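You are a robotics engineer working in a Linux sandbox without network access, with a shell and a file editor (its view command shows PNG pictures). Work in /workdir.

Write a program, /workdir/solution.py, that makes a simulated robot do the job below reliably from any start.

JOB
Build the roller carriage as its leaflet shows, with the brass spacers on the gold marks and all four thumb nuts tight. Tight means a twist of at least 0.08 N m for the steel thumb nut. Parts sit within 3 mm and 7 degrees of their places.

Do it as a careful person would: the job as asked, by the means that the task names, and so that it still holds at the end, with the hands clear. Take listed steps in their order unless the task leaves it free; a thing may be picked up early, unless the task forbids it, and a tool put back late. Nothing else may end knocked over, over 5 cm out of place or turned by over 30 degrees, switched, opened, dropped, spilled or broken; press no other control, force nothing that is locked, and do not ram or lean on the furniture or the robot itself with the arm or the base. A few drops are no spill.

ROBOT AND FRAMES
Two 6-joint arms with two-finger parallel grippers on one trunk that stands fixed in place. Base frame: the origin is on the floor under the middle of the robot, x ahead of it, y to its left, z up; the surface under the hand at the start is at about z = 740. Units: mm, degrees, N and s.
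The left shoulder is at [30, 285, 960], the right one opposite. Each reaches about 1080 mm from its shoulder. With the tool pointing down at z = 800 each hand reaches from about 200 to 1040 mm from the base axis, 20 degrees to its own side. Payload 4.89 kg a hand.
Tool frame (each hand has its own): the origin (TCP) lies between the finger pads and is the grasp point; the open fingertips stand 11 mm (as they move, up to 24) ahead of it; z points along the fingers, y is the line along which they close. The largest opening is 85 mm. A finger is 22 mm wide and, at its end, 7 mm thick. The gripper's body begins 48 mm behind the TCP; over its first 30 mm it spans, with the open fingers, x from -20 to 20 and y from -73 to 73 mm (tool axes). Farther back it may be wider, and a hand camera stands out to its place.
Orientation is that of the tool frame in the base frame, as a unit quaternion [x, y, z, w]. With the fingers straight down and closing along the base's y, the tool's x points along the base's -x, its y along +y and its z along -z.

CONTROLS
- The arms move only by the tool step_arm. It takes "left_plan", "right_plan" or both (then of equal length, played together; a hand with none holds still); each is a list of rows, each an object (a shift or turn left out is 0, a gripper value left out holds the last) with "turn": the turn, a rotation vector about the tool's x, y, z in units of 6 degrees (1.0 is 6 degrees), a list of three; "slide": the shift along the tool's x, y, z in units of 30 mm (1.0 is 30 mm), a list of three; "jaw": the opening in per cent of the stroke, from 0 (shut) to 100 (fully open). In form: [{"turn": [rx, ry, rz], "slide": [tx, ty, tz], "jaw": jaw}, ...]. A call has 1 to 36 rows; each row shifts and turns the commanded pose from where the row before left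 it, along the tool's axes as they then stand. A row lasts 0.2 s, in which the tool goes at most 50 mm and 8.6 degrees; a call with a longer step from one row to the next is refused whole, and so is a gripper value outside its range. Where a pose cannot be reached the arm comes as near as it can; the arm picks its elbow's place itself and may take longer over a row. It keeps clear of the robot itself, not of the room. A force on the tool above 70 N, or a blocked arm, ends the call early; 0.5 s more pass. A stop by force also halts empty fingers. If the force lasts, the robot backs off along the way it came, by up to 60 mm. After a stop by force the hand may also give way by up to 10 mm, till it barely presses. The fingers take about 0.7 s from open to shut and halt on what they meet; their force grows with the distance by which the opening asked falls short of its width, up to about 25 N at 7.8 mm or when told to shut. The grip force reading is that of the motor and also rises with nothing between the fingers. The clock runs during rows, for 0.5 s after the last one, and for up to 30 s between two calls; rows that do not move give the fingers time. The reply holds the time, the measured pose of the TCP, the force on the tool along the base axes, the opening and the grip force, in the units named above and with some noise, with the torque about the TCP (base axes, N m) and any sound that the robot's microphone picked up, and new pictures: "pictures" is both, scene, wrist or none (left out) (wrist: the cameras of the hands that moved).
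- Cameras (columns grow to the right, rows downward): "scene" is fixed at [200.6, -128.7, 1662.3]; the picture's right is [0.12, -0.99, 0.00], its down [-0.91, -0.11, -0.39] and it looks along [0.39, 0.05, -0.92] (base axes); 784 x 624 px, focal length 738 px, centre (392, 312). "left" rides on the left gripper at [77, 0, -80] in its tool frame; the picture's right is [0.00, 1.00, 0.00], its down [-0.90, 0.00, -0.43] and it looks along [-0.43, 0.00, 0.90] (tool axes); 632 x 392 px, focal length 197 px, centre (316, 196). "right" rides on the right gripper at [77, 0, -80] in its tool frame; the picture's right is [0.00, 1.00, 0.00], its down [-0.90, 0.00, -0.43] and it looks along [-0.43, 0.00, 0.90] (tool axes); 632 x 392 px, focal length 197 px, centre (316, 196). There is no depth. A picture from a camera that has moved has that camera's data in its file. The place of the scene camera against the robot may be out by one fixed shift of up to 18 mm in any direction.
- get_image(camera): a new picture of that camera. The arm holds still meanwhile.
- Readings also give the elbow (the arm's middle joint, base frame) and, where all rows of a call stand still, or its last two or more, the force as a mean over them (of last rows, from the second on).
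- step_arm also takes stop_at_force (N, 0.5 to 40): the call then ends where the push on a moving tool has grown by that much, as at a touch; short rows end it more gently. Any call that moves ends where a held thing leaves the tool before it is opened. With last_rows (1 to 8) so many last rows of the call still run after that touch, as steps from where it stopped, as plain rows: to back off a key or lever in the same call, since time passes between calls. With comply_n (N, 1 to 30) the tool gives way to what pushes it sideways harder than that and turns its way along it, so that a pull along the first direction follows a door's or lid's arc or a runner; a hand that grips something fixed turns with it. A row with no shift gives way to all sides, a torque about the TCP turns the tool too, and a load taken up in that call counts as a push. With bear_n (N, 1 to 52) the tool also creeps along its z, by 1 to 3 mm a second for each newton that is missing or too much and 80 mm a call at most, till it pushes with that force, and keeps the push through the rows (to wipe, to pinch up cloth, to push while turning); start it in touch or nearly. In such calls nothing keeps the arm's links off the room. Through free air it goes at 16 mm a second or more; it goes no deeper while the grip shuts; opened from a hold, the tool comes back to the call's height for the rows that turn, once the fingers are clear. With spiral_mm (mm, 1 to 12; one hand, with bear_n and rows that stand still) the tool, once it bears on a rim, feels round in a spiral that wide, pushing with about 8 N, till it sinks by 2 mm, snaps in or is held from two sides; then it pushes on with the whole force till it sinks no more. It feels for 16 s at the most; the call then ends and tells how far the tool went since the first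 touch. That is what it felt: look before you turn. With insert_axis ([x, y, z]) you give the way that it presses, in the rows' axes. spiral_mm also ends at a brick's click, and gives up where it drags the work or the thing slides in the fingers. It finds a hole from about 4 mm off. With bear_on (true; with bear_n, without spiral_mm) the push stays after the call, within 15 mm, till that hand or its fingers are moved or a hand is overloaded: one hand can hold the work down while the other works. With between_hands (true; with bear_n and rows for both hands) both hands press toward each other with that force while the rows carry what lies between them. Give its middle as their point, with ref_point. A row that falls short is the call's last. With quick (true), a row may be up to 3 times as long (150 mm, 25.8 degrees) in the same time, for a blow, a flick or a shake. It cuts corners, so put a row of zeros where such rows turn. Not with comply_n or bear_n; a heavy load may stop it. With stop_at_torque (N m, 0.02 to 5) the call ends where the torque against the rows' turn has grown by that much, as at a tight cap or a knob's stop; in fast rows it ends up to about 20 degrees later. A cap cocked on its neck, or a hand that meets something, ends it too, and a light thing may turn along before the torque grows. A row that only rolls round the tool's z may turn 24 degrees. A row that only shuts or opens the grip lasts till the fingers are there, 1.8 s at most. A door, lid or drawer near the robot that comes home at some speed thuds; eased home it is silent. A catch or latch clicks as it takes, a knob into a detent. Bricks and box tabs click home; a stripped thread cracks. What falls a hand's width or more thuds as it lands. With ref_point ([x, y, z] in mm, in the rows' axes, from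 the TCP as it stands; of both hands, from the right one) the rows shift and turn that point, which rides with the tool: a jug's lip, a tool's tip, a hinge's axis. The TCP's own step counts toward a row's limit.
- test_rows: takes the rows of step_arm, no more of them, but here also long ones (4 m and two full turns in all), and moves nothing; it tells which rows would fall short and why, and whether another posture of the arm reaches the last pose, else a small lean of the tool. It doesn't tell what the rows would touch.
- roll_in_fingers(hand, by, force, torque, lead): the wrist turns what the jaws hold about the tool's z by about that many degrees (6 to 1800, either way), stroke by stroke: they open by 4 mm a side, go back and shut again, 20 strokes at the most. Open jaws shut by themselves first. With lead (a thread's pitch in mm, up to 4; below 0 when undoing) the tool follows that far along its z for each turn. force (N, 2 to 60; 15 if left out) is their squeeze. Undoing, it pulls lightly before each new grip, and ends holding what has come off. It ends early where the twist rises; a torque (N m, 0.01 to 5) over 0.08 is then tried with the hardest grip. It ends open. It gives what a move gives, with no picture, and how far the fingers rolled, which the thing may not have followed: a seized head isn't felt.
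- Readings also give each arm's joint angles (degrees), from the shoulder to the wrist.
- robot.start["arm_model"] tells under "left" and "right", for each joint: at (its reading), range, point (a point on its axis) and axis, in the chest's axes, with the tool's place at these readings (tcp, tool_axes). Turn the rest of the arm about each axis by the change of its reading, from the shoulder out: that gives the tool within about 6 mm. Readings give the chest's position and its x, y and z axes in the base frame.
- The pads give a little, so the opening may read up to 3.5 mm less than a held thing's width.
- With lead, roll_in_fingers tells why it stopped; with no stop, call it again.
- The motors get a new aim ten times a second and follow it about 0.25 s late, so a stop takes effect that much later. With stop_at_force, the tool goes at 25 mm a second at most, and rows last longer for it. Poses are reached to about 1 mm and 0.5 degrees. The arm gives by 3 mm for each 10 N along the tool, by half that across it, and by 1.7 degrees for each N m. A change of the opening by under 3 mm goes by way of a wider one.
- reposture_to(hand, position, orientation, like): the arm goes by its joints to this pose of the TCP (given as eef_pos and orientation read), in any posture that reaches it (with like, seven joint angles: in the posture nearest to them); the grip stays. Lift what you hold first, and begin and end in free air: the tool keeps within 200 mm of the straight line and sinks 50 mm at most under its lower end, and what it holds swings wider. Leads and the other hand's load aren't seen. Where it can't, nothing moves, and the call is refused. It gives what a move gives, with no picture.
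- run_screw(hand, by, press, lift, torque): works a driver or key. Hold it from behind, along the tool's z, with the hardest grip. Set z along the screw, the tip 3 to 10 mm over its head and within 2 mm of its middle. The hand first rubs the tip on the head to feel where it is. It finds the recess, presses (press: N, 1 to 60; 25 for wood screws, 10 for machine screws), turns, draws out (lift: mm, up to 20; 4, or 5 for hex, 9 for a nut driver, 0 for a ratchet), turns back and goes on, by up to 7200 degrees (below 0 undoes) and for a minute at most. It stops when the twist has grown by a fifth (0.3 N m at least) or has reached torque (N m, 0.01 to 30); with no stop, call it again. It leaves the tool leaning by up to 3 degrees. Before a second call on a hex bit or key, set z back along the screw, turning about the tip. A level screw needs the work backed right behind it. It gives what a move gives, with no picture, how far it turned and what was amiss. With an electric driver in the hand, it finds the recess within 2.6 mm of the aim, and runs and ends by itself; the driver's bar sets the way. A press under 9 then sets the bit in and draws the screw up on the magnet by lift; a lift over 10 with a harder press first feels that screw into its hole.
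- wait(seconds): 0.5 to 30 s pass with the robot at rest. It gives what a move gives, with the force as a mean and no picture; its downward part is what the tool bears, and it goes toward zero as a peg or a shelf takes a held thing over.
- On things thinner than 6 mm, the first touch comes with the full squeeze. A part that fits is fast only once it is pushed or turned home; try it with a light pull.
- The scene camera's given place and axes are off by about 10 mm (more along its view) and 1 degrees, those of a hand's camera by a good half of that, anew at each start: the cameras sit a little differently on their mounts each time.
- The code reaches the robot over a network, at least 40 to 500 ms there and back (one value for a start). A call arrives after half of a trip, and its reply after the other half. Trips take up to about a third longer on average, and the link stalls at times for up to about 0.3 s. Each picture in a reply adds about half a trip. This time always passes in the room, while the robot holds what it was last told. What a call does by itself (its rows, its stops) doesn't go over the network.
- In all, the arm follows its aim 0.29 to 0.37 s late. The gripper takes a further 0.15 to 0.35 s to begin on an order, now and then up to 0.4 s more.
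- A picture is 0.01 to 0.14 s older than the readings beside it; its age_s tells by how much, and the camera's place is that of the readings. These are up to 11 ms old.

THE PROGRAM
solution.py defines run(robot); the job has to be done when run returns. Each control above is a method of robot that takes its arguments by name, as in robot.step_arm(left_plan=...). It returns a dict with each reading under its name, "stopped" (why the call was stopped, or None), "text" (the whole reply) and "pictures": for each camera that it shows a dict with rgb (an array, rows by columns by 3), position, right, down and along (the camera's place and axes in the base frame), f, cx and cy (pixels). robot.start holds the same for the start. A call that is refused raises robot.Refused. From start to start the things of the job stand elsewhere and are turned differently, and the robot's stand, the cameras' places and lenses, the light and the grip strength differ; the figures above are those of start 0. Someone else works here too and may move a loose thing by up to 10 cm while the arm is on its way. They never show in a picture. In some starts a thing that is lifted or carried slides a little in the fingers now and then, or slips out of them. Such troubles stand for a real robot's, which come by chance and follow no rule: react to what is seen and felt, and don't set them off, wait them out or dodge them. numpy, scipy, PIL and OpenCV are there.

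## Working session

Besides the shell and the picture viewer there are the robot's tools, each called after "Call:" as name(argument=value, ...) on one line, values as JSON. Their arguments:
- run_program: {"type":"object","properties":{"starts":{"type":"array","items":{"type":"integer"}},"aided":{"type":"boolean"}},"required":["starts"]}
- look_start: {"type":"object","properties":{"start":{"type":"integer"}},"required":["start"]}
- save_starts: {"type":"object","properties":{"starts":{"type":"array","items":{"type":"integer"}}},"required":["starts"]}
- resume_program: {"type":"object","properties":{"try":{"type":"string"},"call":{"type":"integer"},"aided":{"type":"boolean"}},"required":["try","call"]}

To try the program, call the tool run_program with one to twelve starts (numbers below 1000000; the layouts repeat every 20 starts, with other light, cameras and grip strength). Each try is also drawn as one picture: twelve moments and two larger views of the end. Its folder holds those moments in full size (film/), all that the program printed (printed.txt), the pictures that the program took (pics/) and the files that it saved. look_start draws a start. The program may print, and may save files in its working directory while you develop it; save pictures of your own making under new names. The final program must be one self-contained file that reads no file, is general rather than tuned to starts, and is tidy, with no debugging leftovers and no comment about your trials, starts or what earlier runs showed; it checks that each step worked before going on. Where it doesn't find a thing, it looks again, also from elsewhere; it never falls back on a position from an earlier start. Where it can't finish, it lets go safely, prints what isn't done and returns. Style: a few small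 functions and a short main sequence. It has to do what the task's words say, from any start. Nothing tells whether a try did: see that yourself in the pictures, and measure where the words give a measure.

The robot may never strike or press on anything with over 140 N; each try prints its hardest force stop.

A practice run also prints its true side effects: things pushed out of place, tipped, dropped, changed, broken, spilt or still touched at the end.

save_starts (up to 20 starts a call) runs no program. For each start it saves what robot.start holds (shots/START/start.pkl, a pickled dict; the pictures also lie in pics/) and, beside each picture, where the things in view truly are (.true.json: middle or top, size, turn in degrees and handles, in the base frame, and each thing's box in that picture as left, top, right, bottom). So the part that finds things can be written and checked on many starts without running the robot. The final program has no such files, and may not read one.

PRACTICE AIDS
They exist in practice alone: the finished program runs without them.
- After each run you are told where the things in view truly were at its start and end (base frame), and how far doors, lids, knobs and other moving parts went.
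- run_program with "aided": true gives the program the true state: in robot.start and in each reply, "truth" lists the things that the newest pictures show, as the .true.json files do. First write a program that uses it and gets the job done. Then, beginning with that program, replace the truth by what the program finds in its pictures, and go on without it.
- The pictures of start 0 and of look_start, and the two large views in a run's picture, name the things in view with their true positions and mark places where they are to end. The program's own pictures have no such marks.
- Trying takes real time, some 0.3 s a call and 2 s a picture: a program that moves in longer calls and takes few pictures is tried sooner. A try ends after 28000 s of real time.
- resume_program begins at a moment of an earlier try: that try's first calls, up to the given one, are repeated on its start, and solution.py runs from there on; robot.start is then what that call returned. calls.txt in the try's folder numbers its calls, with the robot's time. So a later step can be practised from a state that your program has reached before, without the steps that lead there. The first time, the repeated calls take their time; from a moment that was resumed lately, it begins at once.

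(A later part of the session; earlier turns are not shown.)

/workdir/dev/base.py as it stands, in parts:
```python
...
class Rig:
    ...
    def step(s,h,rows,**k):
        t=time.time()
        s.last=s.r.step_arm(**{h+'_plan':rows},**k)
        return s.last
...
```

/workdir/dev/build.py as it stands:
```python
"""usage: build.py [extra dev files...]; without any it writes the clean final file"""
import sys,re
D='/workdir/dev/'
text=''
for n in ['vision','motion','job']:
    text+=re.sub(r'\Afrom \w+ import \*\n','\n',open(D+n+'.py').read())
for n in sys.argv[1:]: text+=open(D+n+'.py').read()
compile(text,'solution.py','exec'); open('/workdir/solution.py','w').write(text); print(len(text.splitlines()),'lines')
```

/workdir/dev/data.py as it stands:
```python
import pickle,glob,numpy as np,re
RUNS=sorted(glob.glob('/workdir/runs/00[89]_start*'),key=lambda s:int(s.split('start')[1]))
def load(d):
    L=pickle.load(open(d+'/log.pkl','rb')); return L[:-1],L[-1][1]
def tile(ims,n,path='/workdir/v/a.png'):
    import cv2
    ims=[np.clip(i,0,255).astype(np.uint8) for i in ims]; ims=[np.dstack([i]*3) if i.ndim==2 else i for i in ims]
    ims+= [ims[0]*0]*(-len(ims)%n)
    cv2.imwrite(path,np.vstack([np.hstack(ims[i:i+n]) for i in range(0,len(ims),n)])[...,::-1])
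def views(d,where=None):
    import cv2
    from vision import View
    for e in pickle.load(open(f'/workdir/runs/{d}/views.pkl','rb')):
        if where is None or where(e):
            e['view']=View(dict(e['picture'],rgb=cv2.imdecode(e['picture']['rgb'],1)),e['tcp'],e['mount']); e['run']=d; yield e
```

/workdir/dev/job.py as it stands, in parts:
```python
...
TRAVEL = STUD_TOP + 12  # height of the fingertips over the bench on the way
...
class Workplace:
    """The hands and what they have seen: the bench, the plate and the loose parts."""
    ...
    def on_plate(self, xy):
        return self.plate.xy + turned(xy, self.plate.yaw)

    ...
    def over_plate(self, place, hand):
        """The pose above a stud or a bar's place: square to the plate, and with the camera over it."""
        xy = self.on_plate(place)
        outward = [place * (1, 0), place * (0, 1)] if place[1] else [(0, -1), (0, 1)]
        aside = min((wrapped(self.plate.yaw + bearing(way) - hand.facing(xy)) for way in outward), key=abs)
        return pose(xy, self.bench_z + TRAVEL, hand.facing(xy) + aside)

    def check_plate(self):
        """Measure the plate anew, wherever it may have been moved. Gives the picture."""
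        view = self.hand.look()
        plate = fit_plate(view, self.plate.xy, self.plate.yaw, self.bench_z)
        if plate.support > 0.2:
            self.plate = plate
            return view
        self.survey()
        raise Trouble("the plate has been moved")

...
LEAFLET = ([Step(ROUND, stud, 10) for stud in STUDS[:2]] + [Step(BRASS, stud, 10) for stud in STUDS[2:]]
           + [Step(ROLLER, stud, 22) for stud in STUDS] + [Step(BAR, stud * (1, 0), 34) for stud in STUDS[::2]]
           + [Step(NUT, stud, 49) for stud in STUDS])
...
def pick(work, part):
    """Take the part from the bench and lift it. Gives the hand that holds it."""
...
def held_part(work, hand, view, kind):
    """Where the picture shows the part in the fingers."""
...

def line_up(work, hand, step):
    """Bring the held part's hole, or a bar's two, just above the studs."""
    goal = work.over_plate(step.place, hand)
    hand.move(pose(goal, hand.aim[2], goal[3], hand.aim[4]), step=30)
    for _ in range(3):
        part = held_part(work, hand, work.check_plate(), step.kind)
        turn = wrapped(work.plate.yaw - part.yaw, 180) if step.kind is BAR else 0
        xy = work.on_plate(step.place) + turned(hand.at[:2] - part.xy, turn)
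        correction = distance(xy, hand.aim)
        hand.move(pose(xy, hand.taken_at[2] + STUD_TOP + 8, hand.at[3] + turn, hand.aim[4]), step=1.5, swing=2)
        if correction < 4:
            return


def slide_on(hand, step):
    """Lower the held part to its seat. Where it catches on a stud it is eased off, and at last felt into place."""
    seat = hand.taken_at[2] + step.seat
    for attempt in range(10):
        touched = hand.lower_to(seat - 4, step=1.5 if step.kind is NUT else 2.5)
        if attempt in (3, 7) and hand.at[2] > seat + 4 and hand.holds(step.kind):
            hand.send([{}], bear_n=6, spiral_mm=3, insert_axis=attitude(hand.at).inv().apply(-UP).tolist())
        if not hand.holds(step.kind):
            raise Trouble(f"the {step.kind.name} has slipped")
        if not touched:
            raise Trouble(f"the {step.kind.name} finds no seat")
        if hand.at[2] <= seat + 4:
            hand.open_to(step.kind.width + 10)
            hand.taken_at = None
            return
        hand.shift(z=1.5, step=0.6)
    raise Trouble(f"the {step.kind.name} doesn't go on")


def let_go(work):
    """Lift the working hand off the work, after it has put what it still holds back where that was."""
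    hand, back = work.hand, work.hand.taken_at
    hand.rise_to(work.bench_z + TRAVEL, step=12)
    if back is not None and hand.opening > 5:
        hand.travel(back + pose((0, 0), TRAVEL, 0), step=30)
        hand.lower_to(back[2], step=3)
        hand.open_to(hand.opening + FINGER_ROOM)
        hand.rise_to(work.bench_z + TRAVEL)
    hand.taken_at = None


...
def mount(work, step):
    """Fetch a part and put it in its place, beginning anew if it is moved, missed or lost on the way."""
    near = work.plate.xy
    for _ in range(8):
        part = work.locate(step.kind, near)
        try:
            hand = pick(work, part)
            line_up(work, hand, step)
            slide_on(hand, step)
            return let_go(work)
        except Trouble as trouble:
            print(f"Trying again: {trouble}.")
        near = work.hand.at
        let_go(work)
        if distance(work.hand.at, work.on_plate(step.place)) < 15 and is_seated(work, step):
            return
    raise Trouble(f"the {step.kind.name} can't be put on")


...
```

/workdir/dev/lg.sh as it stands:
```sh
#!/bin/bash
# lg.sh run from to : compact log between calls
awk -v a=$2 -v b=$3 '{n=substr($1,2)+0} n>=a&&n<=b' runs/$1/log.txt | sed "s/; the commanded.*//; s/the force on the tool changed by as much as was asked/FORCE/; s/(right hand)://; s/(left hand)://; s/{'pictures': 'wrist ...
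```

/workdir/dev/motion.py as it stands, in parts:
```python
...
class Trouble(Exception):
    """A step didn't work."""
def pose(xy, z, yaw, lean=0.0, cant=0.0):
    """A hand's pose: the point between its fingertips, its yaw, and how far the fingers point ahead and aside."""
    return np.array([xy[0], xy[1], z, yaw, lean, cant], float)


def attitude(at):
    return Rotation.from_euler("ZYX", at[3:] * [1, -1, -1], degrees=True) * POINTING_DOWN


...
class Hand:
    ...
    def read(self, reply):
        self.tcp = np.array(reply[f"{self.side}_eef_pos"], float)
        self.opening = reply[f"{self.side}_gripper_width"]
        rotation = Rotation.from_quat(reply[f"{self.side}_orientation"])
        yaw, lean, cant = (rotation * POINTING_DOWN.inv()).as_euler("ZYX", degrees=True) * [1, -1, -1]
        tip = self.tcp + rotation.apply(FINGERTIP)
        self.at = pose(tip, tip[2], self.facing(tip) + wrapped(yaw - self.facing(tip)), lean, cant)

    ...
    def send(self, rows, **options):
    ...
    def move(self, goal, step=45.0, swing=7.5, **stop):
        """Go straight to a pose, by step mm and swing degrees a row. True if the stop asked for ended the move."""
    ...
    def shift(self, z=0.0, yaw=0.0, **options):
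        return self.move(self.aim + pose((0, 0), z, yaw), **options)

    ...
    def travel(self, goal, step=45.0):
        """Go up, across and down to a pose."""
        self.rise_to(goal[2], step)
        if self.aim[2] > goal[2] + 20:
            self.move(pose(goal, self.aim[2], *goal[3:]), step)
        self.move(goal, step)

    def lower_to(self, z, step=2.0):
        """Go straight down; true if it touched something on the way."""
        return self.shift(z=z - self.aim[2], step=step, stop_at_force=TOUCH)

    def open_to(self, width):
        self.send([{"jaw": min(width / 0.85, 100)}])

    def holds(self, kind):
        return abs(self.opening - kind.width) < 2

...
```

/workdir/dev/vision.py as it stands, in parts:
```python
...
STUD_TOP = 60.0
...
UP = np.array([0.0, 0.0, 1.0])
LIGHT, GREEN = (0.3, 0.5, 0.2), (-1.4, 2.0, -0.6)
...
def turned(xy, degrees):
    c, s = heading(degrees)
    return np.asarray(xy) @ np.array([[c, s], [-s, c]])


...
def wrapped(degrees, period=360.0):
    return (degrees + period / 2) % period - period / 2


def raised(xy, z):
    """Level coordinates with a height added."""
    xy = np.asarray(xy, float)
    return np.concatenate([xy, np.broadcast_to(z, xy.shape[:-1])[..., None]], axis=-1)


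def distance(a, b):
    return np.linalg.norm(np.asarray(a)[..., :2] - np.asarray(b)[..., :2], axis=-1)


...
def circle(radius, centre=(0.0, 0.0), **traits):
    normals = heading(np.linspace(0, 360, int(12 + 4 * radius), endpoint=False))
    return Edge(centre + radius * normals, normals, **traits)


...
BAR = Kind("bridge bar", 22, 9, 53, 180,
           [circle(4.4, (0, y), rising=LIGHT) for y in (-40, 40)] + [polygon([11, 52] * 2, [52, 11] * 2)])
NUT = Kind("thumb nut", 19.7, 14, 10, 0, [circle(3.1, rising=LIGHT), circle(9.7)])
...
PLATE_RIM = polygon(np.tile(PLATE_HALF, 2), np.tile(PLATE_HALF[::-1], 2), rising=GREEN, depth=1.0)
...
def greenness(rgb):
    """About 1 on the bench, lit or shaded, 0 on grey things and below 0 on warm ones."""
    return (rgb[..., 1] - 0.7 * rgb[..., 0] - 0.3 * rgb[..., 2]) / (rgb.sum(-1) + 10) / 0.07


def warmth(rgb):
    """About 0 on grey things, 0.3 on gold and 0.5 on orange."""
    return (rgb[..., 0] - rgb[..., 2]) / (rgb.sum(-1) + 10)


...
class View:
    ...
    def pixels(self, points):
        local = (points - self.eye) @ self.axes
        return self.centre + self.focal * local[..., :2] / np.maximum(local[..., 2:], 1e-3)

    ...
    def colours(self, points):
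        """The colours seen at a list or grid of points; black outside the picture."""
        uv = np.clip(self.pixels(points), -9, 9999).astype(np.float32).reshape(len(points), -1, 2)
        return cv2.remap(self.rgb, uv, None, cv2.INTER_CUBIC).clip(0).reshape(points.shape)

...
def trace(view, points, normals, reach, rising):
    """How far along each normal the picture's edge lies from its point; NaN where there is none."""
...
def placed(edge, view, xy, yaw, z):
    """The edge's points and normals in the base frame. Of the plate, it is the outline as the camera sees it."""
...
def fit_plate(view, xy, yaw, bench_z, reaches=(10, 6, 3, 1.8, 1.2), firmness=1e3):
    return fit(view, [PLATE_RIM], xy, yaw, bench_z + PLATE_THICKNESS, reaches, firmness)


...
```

View /workdir/v/a.png

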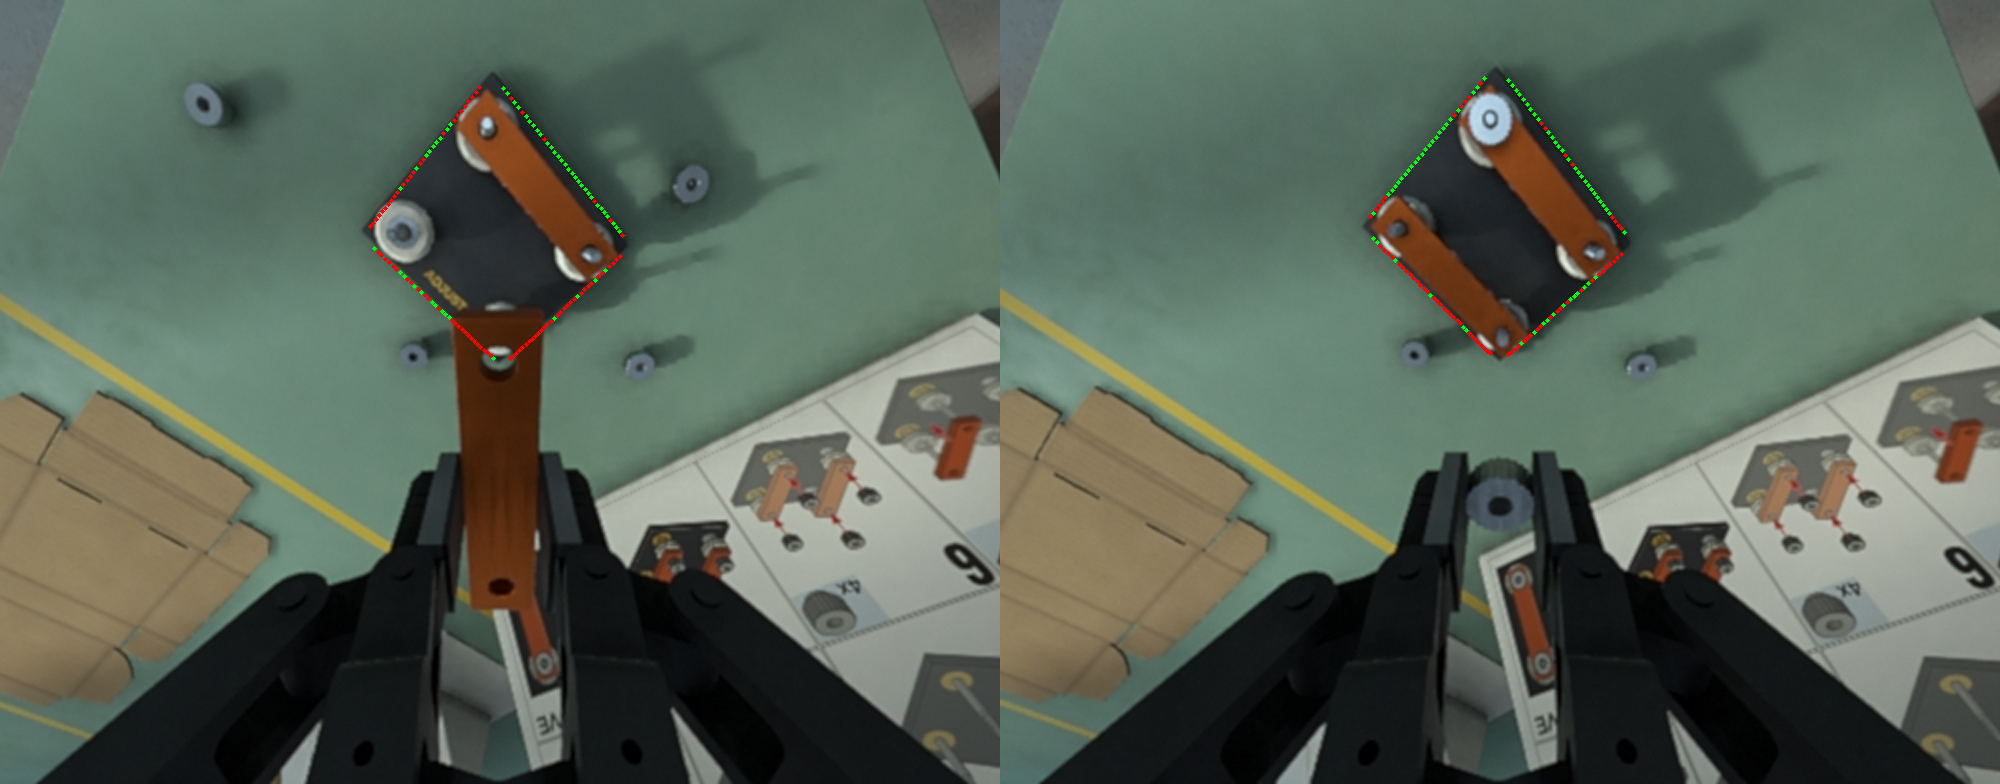

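```bash
cd /workdir && cat > dev/t11.py <<'E'
from data import *; from vision import *
import sys
ims=[]
for run in sys.argv[1:]:
  sup=[]
  for e in views(run,lambda e:'check_plate' in e['stack'] and 'survey' not in e['stack']):
    v=e['view']; s=fit_plate(v,*e['plate'],e['bench_z']); sup.append((e['call'],round(s.support,2)))
    if s.support>0.24: continue
    im=cv2.resize(v.rgb,None,fx=1.5,fy=1.5,interpolation=cv2.INTER_CUBIC)*1.3
    p,n=placed(PLATE_RIM,v,*e['plate'],e['bench_z']+10); g=trace(v,p,n,1.8,GREEN)
    for q,gg in zip(v.pixels(p),g): cv2.circle(im,tuple((q*1.5+.25).round().astype(int)),2,(255,0,0) if np.isnan(gg) else (0,255,0) if abs(gg)<.5 else (0,0,255),-1)
    ims.append(im[:450,150:800])
  print(run,' '.join(f'{a}:{b}' for a,b in sup))
tile([ims[0],ims[-1]],2)
E
python3 dev/t11.py 012_start8 012_start11
```

```text
012_start8 41:0.83 57:0.85 101:0.82 123:0.67 148:0.85 174:0.65 197:0.62 213:0.68 232:0.47 263:0.44 279:0.5 286:0.47 339:0.5 346:0.5 399:0.5 406:0.5 473:0.5 475:0.44 538:0.5 555:0.38
012_start11 41:0.79 70:0.84 93:0.78 115:0.85 143:0.74 159:0.74 179:0.74 195:0.75 211:0.63 227:0.46 265:0.11 294:0.11 323:0.13 352:0.12 381:0.32 397:0.49 404:0.47 457:0.03 482:0.39 489:0.42 542:0.49 549:0.5 602:0.47 609:0.49
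```

View /workdir/v/a.png

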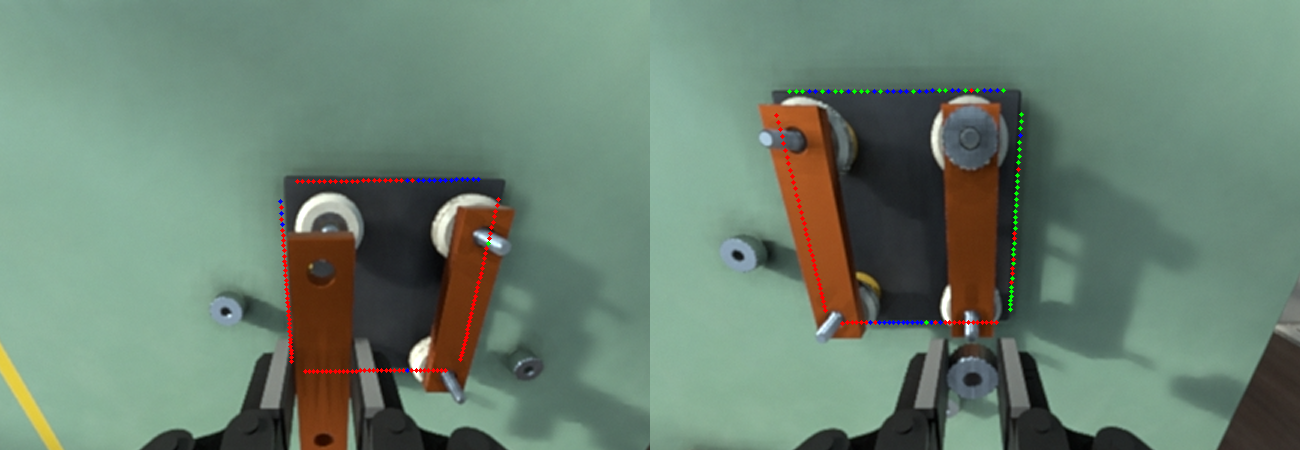

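```bash
cd /workdir && cat > dev/t12.py <<'E'
from data import *; from vision import *
np.set_printoptions(suppress=True, precision=1, linewidth=250)
for e in views('012_start11',lambda e:e['call'] in (265,294,457)):
    v=e['view']; R=(10, 6, 3, 1.8, 1.2)
    print(e['call'],e['plate'],[t['centre'] for t in e['truth'] if 'plate' in t['name']])
    for k in range(4): s=fit_plate(v,*e['plate'],e['bench_z'],R[k:]); print('  ',k,s.xy,round(s.yaw,1),round(s.support,2))
    p,n=placed(PLATE_RIM,v,*e['plate'],e['bench_z']+10); g=trace(v,p,n,10,GREEN); print(g[::3])
    if e['call']==294:
        for i in (10,20,30):
            c=v.colours(p[i]+raised(n[i]*np.arange(-6,6,1.)[:,None],0.)); print(greenness(c),c[:,1],warmth(c)*10)
E
python3 dev/t12.py
```

```text
265 (array([661.4,  14.8]), np.float64(314.3792002755509)) [[660.0, 14.0, 770.0]]
   0 [659.5  14. ] 313.1 0.11
   1 [659.5  14. ] 313.1 0.11
   2 [659.6  14. ] 313.1 0.11
   3 [659.5  14.1] 313.2 0.11
[-1.9 -1.6  nan  nan  nan  nan  nan  nan  nan  nan  9.5  nan  nan  nan  nan  nan  nan  nan  nan -1.9  nan  nan  nan  nan  nan  nan  nan  nan  nan  nan  nan  nan  nan  nan  nan  2.   1.1  1.1  1.4  1.7  2.3  2.   2.   2.9  2.9  2.9  3.2]
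294 (array([659.5,  14.1]), np.float64(313.02442297586197)) [[660.0, 14.0, 770.0]]
   0 [659.5  14.3] 313.0 0.11
   1 [659.6  14.3] 313.0 0.11
   2 [659.5  14.3] 313.1 0.13
   3 [659.5  14.3] 313.1 0.13
[ 0.2 -0.1  nan  nan  nan  nan  nan  nan  nan  nan  9.8  nan  nan  nan  nan  nan  nan  nan  nan  nan -0.1  nan  nan  nan  nan  nan  nan  nan  nan  nan  nan  nan  nan  nan  nan  0.8  0.2 -0.1  0.2 -0.1 -0.1 -0.1 -0.1  0.2 -0.1  0.2  0.2]
[-2.  -2.1 -2.2 -1.8 -1.  -0.1  0.7  0.9  1.   1.   1.   1. ] [ 36.1  37.1  36.5  39.4  48.6  54.   81.  108.2 109.3 107.3 108.6 110.1] [ 4.9  4.7  4.6  3.6  1.9  0.6 -0.2 -0.3 -0.3 -0.3 -0.3 -0.3]
[-2.2 -2.1 -2.1 -1.8 -1.1 -0.1  0.6  0.9  1.   1.   1.   1. ] [ 32.9  33.5  32.1  33.8  42.7  57.   84.8 104.8 108.3 105.3 107.9 110.9] [ 5.   5.   4.9  4.   2.2  0.7 -0.1 -0.3 -0.3 -0.2 -0.3 -0.3]
[-2.2 -2.2 -2.1 -1.8 -1.5 -0.9 -0.   0.2  0.2  0.2  0.2  0.2] [ 33.8  33.6  33.4  33.1  29.7  25.4  47.   86.3 100.6 100.7  99.2 100.1] [ 4.8  4.8  4.7  4.1  3.2  2.   0.4 -0.  -0.   0.   0.   0.1]
457 (array([659.1,  13.6]), np.float64(313.32546676139356)) [[659.0, 13.0, 770.0]]
   0 [662.5   9.3] 313.4 0.03
   1 [662.5   9.3] 313.4 0.03
   2 [658.7  13.2] 313.3 0.37
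   3 [658.7  13.3] 313.3 0.4
[ nan  5.3  nan  nan  nan  nan  nan  nan  nan  nan  nan  nan  nan  nan  nan -1.  -0.4 -0.4 -0.4  nan  nan  nan  nan  nan  nan  nan  nan  nan  nan  nan  nan  nan  nan  nan  nan  nan  0.8  0.5  0.5  0.8  0.5  0.8  0.5  0.5  0.5  0.5  0.5]
```

```bash
cd /workdir && dev/lg.sh 012_start11 396 446 170 | grep -v " T " | sed 's/ F \[[^]]*\]//; s/ j7 [-0-9.]*//' ; cat dev/x_notight.py
```

```text
[396 787s rt951] . r 14r at [607.59 10.96 812.4 132.46 -0.21 0.09] Mz 0.01 w 19.8 g 20.7 
[397 788s rt953] . r 1r PIC at [607.69 10.66 812.6 132.35 -0.21 0.09] Mz -0.01 w 19.8 g 21.1 
[397 788s rt953] < check_plate < [659.64 13.88] yaw 313.0 sup 0.49 gr [-0.]>
[397 788s rt953] < held_part < [607.21 11.33] yaw 222.4 sup 0.65 gr [-0.06 -0.05]> 
[398 790s rt955] . r 3r at [608.69 10.16 808.2 131.84 -0.21 0.09] Mz -0.02 w 19.8 g 20.6 
[398 790s rt955] > slide_on [right thumb nut@[-34. -40.]]
[399 793s rt971] . r 16r {force': 5.0} at [607.34 9.88 790.2 131.84 -0.1 0.05] Mz 0.02 w 19.8 g 20.4 row 15 FORCE
[400 794s rt977] . r jaw30 at [608.44 9.48 790.2 131.84 -0.1 0.05] Mz -0.01 w 29.5 g 0.0 
[401 796s rt978] . r 2r at [608.44 9.48 811.8 131.84 -0.1 0.05] Mz 0.0 w 29.5 g 0.0 
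[401 796s rt978] > tighten [ thumb nut@[-34. -40.]]
[402 796s rt979] . r jaw29 at [608.44 9.48 811.8 131.84 -0.1 0.05] Mz -0.01 w 29.5 g 0.0 
[403 797s rt980] . r 1r at [607.74 11.08 811.9 132.61 -0.1 0.05] Mz -0.02 w 29.5 g 0.0 
[404 798s rt981] . r 1r PIC at [607.74 11.08 811.9 132.61 -0.1 0.05] Mz -0.05 w 29.5 g 0.1 
[404 798s rt981] < check_plate < [659.11 13.61] yaw 313.3 sup 0.47 gr [-0.]>
[405 800s rt983] . r 3r at [607.34 10.08 807.6 132.61 -0.1 0.05] Mz 0.01 w 29.5 g 0.1 
[406 802s rt984] . r 7r {force': 5.0} at [607.34 10.18 787.1 132.61 -0.1 0.05] Mz 0.0 w 29.5 g 0.0 
[407 803s rt985] . r jaw29 at [607.34 10.18 787.3 132.61 -0.1 0.05] Mz 0.01 w 29.5 g 0.1 
[408 804s rt986] . r 3r at [607.25 10.3 787.2 188.26 -0.11 -0.01] Mz -0.01 w 29.5 g 0.1 
[409 805s rt992] . r jaw16 at [607.19 10.6 787.3 187.8 -0.24 0.21] Mz 0.03 w 19.6 g 9.8 
[410 809s rt1015] . r 13r {torque': 0.09} at [ 606.87 10.64 786.4 -112.27 -0.06 0.1 ] Mz -0.04 w 19.6 g 10.1 
[411 810s rt1023] . r jaw29 at [ 606.37 9.94 786.7 -111.92 -0.06 0.09] Mz -0.01 w 28.5 g 0.0 
[412 814s rt1026] . r 13r at [607.21 10.1 787.4 188.02 0.02 -0.23] Mz -0.01 w 28.5 g 0.1 
[413 815s rt1030] . r jaw16 at [607.06 10.3 786.9 188.02 0.13 -0.22] Mz 0.0 w 19.8 g 10.1 
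[414 819s rt1050] . r 13r {torque': 0.09} at [ 606.87 10.54 786.2 -112.18 -0.06 0.1 ] Mz 0.03 w 19.8 g 10.0 
[415 820s rt1054] . r jaw29 at [ 606.87 10.54 786.2 -112.18 -0.06 0.1 ] Mz -0.02 w 28.6 g 0.1 
[416 824s rt1056] . r 13r at [607.15 10.4 787.2 188.02 -0.11 -0.01] Mz -0.01 w 28.6 g 0.0 
[417 825s rt1060] . r jaw16 at [607.15 10.3 787.2 188.14 -0.11 -0.01] Mz 0.01 w 19.7 g 10.1 
[418 828s rt1080] . r 13r {torque': 0.09} at [ 606.81 10.37 786.3 -112.02 -0.16 0.03] Mz -0.01 w 19.7 g 9.9 
[419 830s rt1084] . r jaw29 at [ 606.81 10.37 786.3 -111.92 -0.16 0.03] Mz 0.01 w 28.6 g 0.0 
[420 833s rt1086] . r 13r at [607.01 10.45 787.8 188.26 0.24 -0.1 ] Mz 0.01 w 28.6 g 0.0 
[421 834s rt1090] . r jaw16 at [607.01 10.45 787.9 188.26 0.24 -0.1 ] Mz 0.05 w 19.4 g 9.8 
[422 838s rt1113] . r 13r {torque': 0.09} at [ 606.79 10.49 786.9 -112.17 0.13 0.22] Mz 0.01 w 19.4 g 10.1 
[423 839s rt1118] . r jaw29 at [ 606.99 10.59 785.9 -112.17 0.13 0.22] Mz -0.02 w 28.8 g 0.0 
[424 843s rt1121] . r 13r at [606.6 9.6 787. 188.02 -0. -0. ] Mz 0.01 w 28.8 g 0.0 
[425 844s rt1126] . r jaw16 at [607.05 10.1 787.2 188.26 -0.11 -0.01] Mz 0.01 w 19.4 g 9.8 
[426 848s rt1150] . r 13r {torque': 0.09} at [ 606.9 10.4 786.3 -112.27 -0. -0. ] Mz 0.02 w 19.4 g 9.7 
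[427 849s rt1156] . r jaw29 at [ 606.9 10.4 786.3 -112.27 -0. -0. ] Mz -0.02 w 28.8 g 0.0 
[428 852s rt1158] . r 13r at [607.35 10.3 787.6 187.91 0.11 0.01] Mz 0.0 w 28.8 g 0.1 
[429 854s rt1164] . r jaw16 at [607.15 10.3 787.5 188.02 0.11 0.01] Mz 0.03 w 19.7 g 10.4 
[430 857s rt1184] . r 13r {torque': 0.09} at [ 606.94 10.53 786.5 -112.33 -0.1 -0.06] Mz 0.02 w 19.7 g 10.2 
[431 859s rt1190] . r jaw29 at [ 606.54 9.63 785.6 -111.92 -0.09 -0.06] Mz -0.01 w 29.0 g 0.1 
[432 862s rt1192] . r 13r at [607.06 10.05 787.2 188.15 0.12 -0.11] Mz 0.03 w 29.0 g 0.0 
[433 864s rt1197] . r jaw16 at [607.06 10.05 787.1 188.15 0.12 -0.11] Mz 0.02 w 19.5 g 9.5 
[434 867s rt1221] . r 13r {torque': 0.09} at [ 606.84 10.43 786.3 -112.02 -0.1 -0.06] Mz 0.02 w 19.5 g 9.9 
[435 868s rt1226] . r jaw29 at [ 606.84 10.43 786.3 -111.92 -0.09 -0.06] Mz -0.01 w 29.1 g 0.0 
[436 870s rt1227] . r 7r at [607.38 9.98 786.2 37.92 0.25 -0.03] Mz 0.0 w 29.1 g 0.0 
[437 872s rt1233] . r jaw0 at [607.28 10.18 786.3 37.81 0.25 -0.03] Mz 0.03 w 19.4 g 20.6 
[438 878s rt1269] . r 36r {torque': 0.18} at [607.23 9.9 786.2 -18.53 0.15 0.21] Mz -0.05 w 19.4 g 20.6 row 21 the torque grew by the amount as
[439 879s rt1275] . r jaw29 at [607.23 9.9 786.2 -18.53 0.15 0.21] Mz 0.0 w 28.7 g 0.0 
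[440 880s rt1275] . r 1r at [606.83 11.3 787.4 -18.53 0.15 0.21] Mz -0.04 w 28.7 g 0.0 
[441 881s rt1277] . r 3r at [606.76 11.47 787.5 38.54 0.07 0.15] Mz -0.02 w 28.7 g 0.2 
[442 882s rt1281] . r jaw0 at [607.06 11.07 787.5 38.54 0.07 0.15] Mz 0.0 w 19.3 g 20.9 
[443 886s rt1296] . r 36r {torque': 0.18} at [606.71 10.55 787.5 13.44 -0.01 0.11] Mz -0.06 w 19.3 g 20.7 row 10 the torque grew by the amount a
[444 887s rt1302] . r jaw29 at [606.71 10.55 787.5 13.44 -0.01 0.11] Mz 0.02 w 28.9 g 0.0 
[445 888s rt1303] . r 3r at [606.71 10.55 813.1 13.44 -0.01 0.11] Mz 0.01 w 28.9 g 0.0 
[445 888s rt1303] > mount [ thumb nut@[-34. 40.]]
[445 888s rt1303] > locate [ thumb nut [659.11 13.61]]
[445 888s rt1303] < locate <thumb nut [631.26 128.95] yaw 0.0 sup 0.77 gr [-0.25 0.17]> 
[445 888s rt1303] > pick [ <thumb nut [631.26 128.95] yaw 0.0 sup 0.77 gr [-0.25 0.17]>]
[446 889s rt1304] . r jaw36 at [606.31 10.65 811.9 13.44 -0.01 0.11] Mz -0.02 w 35.6 g 0.2 
def tighten(work, step): pass
_is_seated = is_seated; _slide_on = slide_on
def slide_on(hand, step):
    _slide_on(hand, step); _S['on'] = True
def is_seated(work, step):
    s = _is_seated(work, step); on = _S.pop('on', False)
    if s != on: print('SEAT MISMATCH', _S['call'], step.kind.name, s, on)
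    return s or on
```

```bash
cd /workdir && python3 - <<'E'
import re
p='dev/job.py'; s=open(p).read()
s=s.replace("""        plate = fit_plate(view, self.plate.xy, self.plate.yaw, self.bench_z)
        if plate.support > 0.2:""","""        plate = max((fit_plate(view, self.plate.xy, self.plate.yaw, self.bench_z, REACHES[first:]) for first in (0, 2)),
                    key=lambda seen: seen.support)
        if plate.support > 0.2:""")
old=s[s.index("def line_up("):s.index("def let_go(")]
new='''def line_up(work, hand, step):
    """Bring the held part's hole, or a bar's two, just above the studs."""
    goal = work.over_plate(step.place * (0.7 if step.kind is BAR else 1), hand)  # a bar would hide the plate's rim
    hand.travel(pose(goal, hand.taken_at[2] + TRAVEL, goal[3], hand.aim[4]), step=30)
    part = held_part(work, hand, work.check_plate(), step.kind)
    turn = wrapped(work.plate.yaw - part.yaw, 180) if step.kind is BAR else 0
    xy = work.on_plate(step.place) + turned(hand.at[:2] - part.xy, turn)
    hand.move(pose(xy, hand.taken_at[2] + STUD_TOP + 8, hand.at[3] + turn, hand.aim[4]), step=1.5, swing=2)


def slide_on(hand, step):
    """Lower the held part to its seat; false if it sticks. On a stud's tip it is eased off, then felt into place."""
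    seat = hand.taken_at[2] + step.seat
    for attempt in range(7):
        touched = hand.lower_to(seat - 4, step=1.5 if step.kind is NUT else 2.5)
        if attempt == 3 and hand.at[2] > seat + 4 and hand.holds(step.kind):
            hand.send([{}], bear_n=6, spiral_mm=3, insert_axis=attitude(hand.at).inv().apply(-UP).tolist())
        if not hand.holds(step.kind):
            raise Trouble(f"the {step.kind.name} has slipped")
        if not touched:
            raise Trouble(f"the {step.kind.name} finds no seat")
        if hand.at[2] <= seat + 4:
            return True
        hand.shift(z=1.5, step=0.6)
    return False


def put_on(work, hand, step):
    for _ in range(3):
        line_up(work, hand, step)
        if slide_on(hand, step):
            hand.open_to(step.kind.width + 10)
            hand.taken_at = None
            return
    raise Trouble(f"the {step.kind.name} doesn't go on")


'''
s=s.replace(old,new)
s=s.replace("""            hand = pick(work, part)
            line_up(work, hand, step)
            slide_on(hand, step)
""","""            put_on(work, pick(work, part), step)
""")
open(p,'w').write(s)
E
cat > dev/x_notight.py <<'E'
def tighten(work, step): pass
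E
cat > dev/x_stats.py <<'E'
_locate = Workplace.locate
def _limited(self, kind, near):
    if _S['t'] > 1100: raise Trouble('time is up')
    keep = self.spots
    if len(near) == 6: self.spots = keep[distance(keep, near) < 200] if not any(p.kind is kind for p in self.parts) else keep
    try: return _locate(self, kind, near)
    except Trouble:
        self.spots = keep
        if len(near) == 6 and not any(l.kind is kind for l in [LEAFLET[min(15, 1 + [i for i, s in enumerate(LEAFLET) if (s.kind.name, tuple(s.place)) == (_S['step'][0], tuple(_S['step'][1]))][0]) % 14]]): raise
        return _locate(self, kind, near)
    finally: self.spots = keep
Workplace.locate = _limited
E
python3 dev/build.py hooks x_notight x_stats
```

```text
881 lines
```

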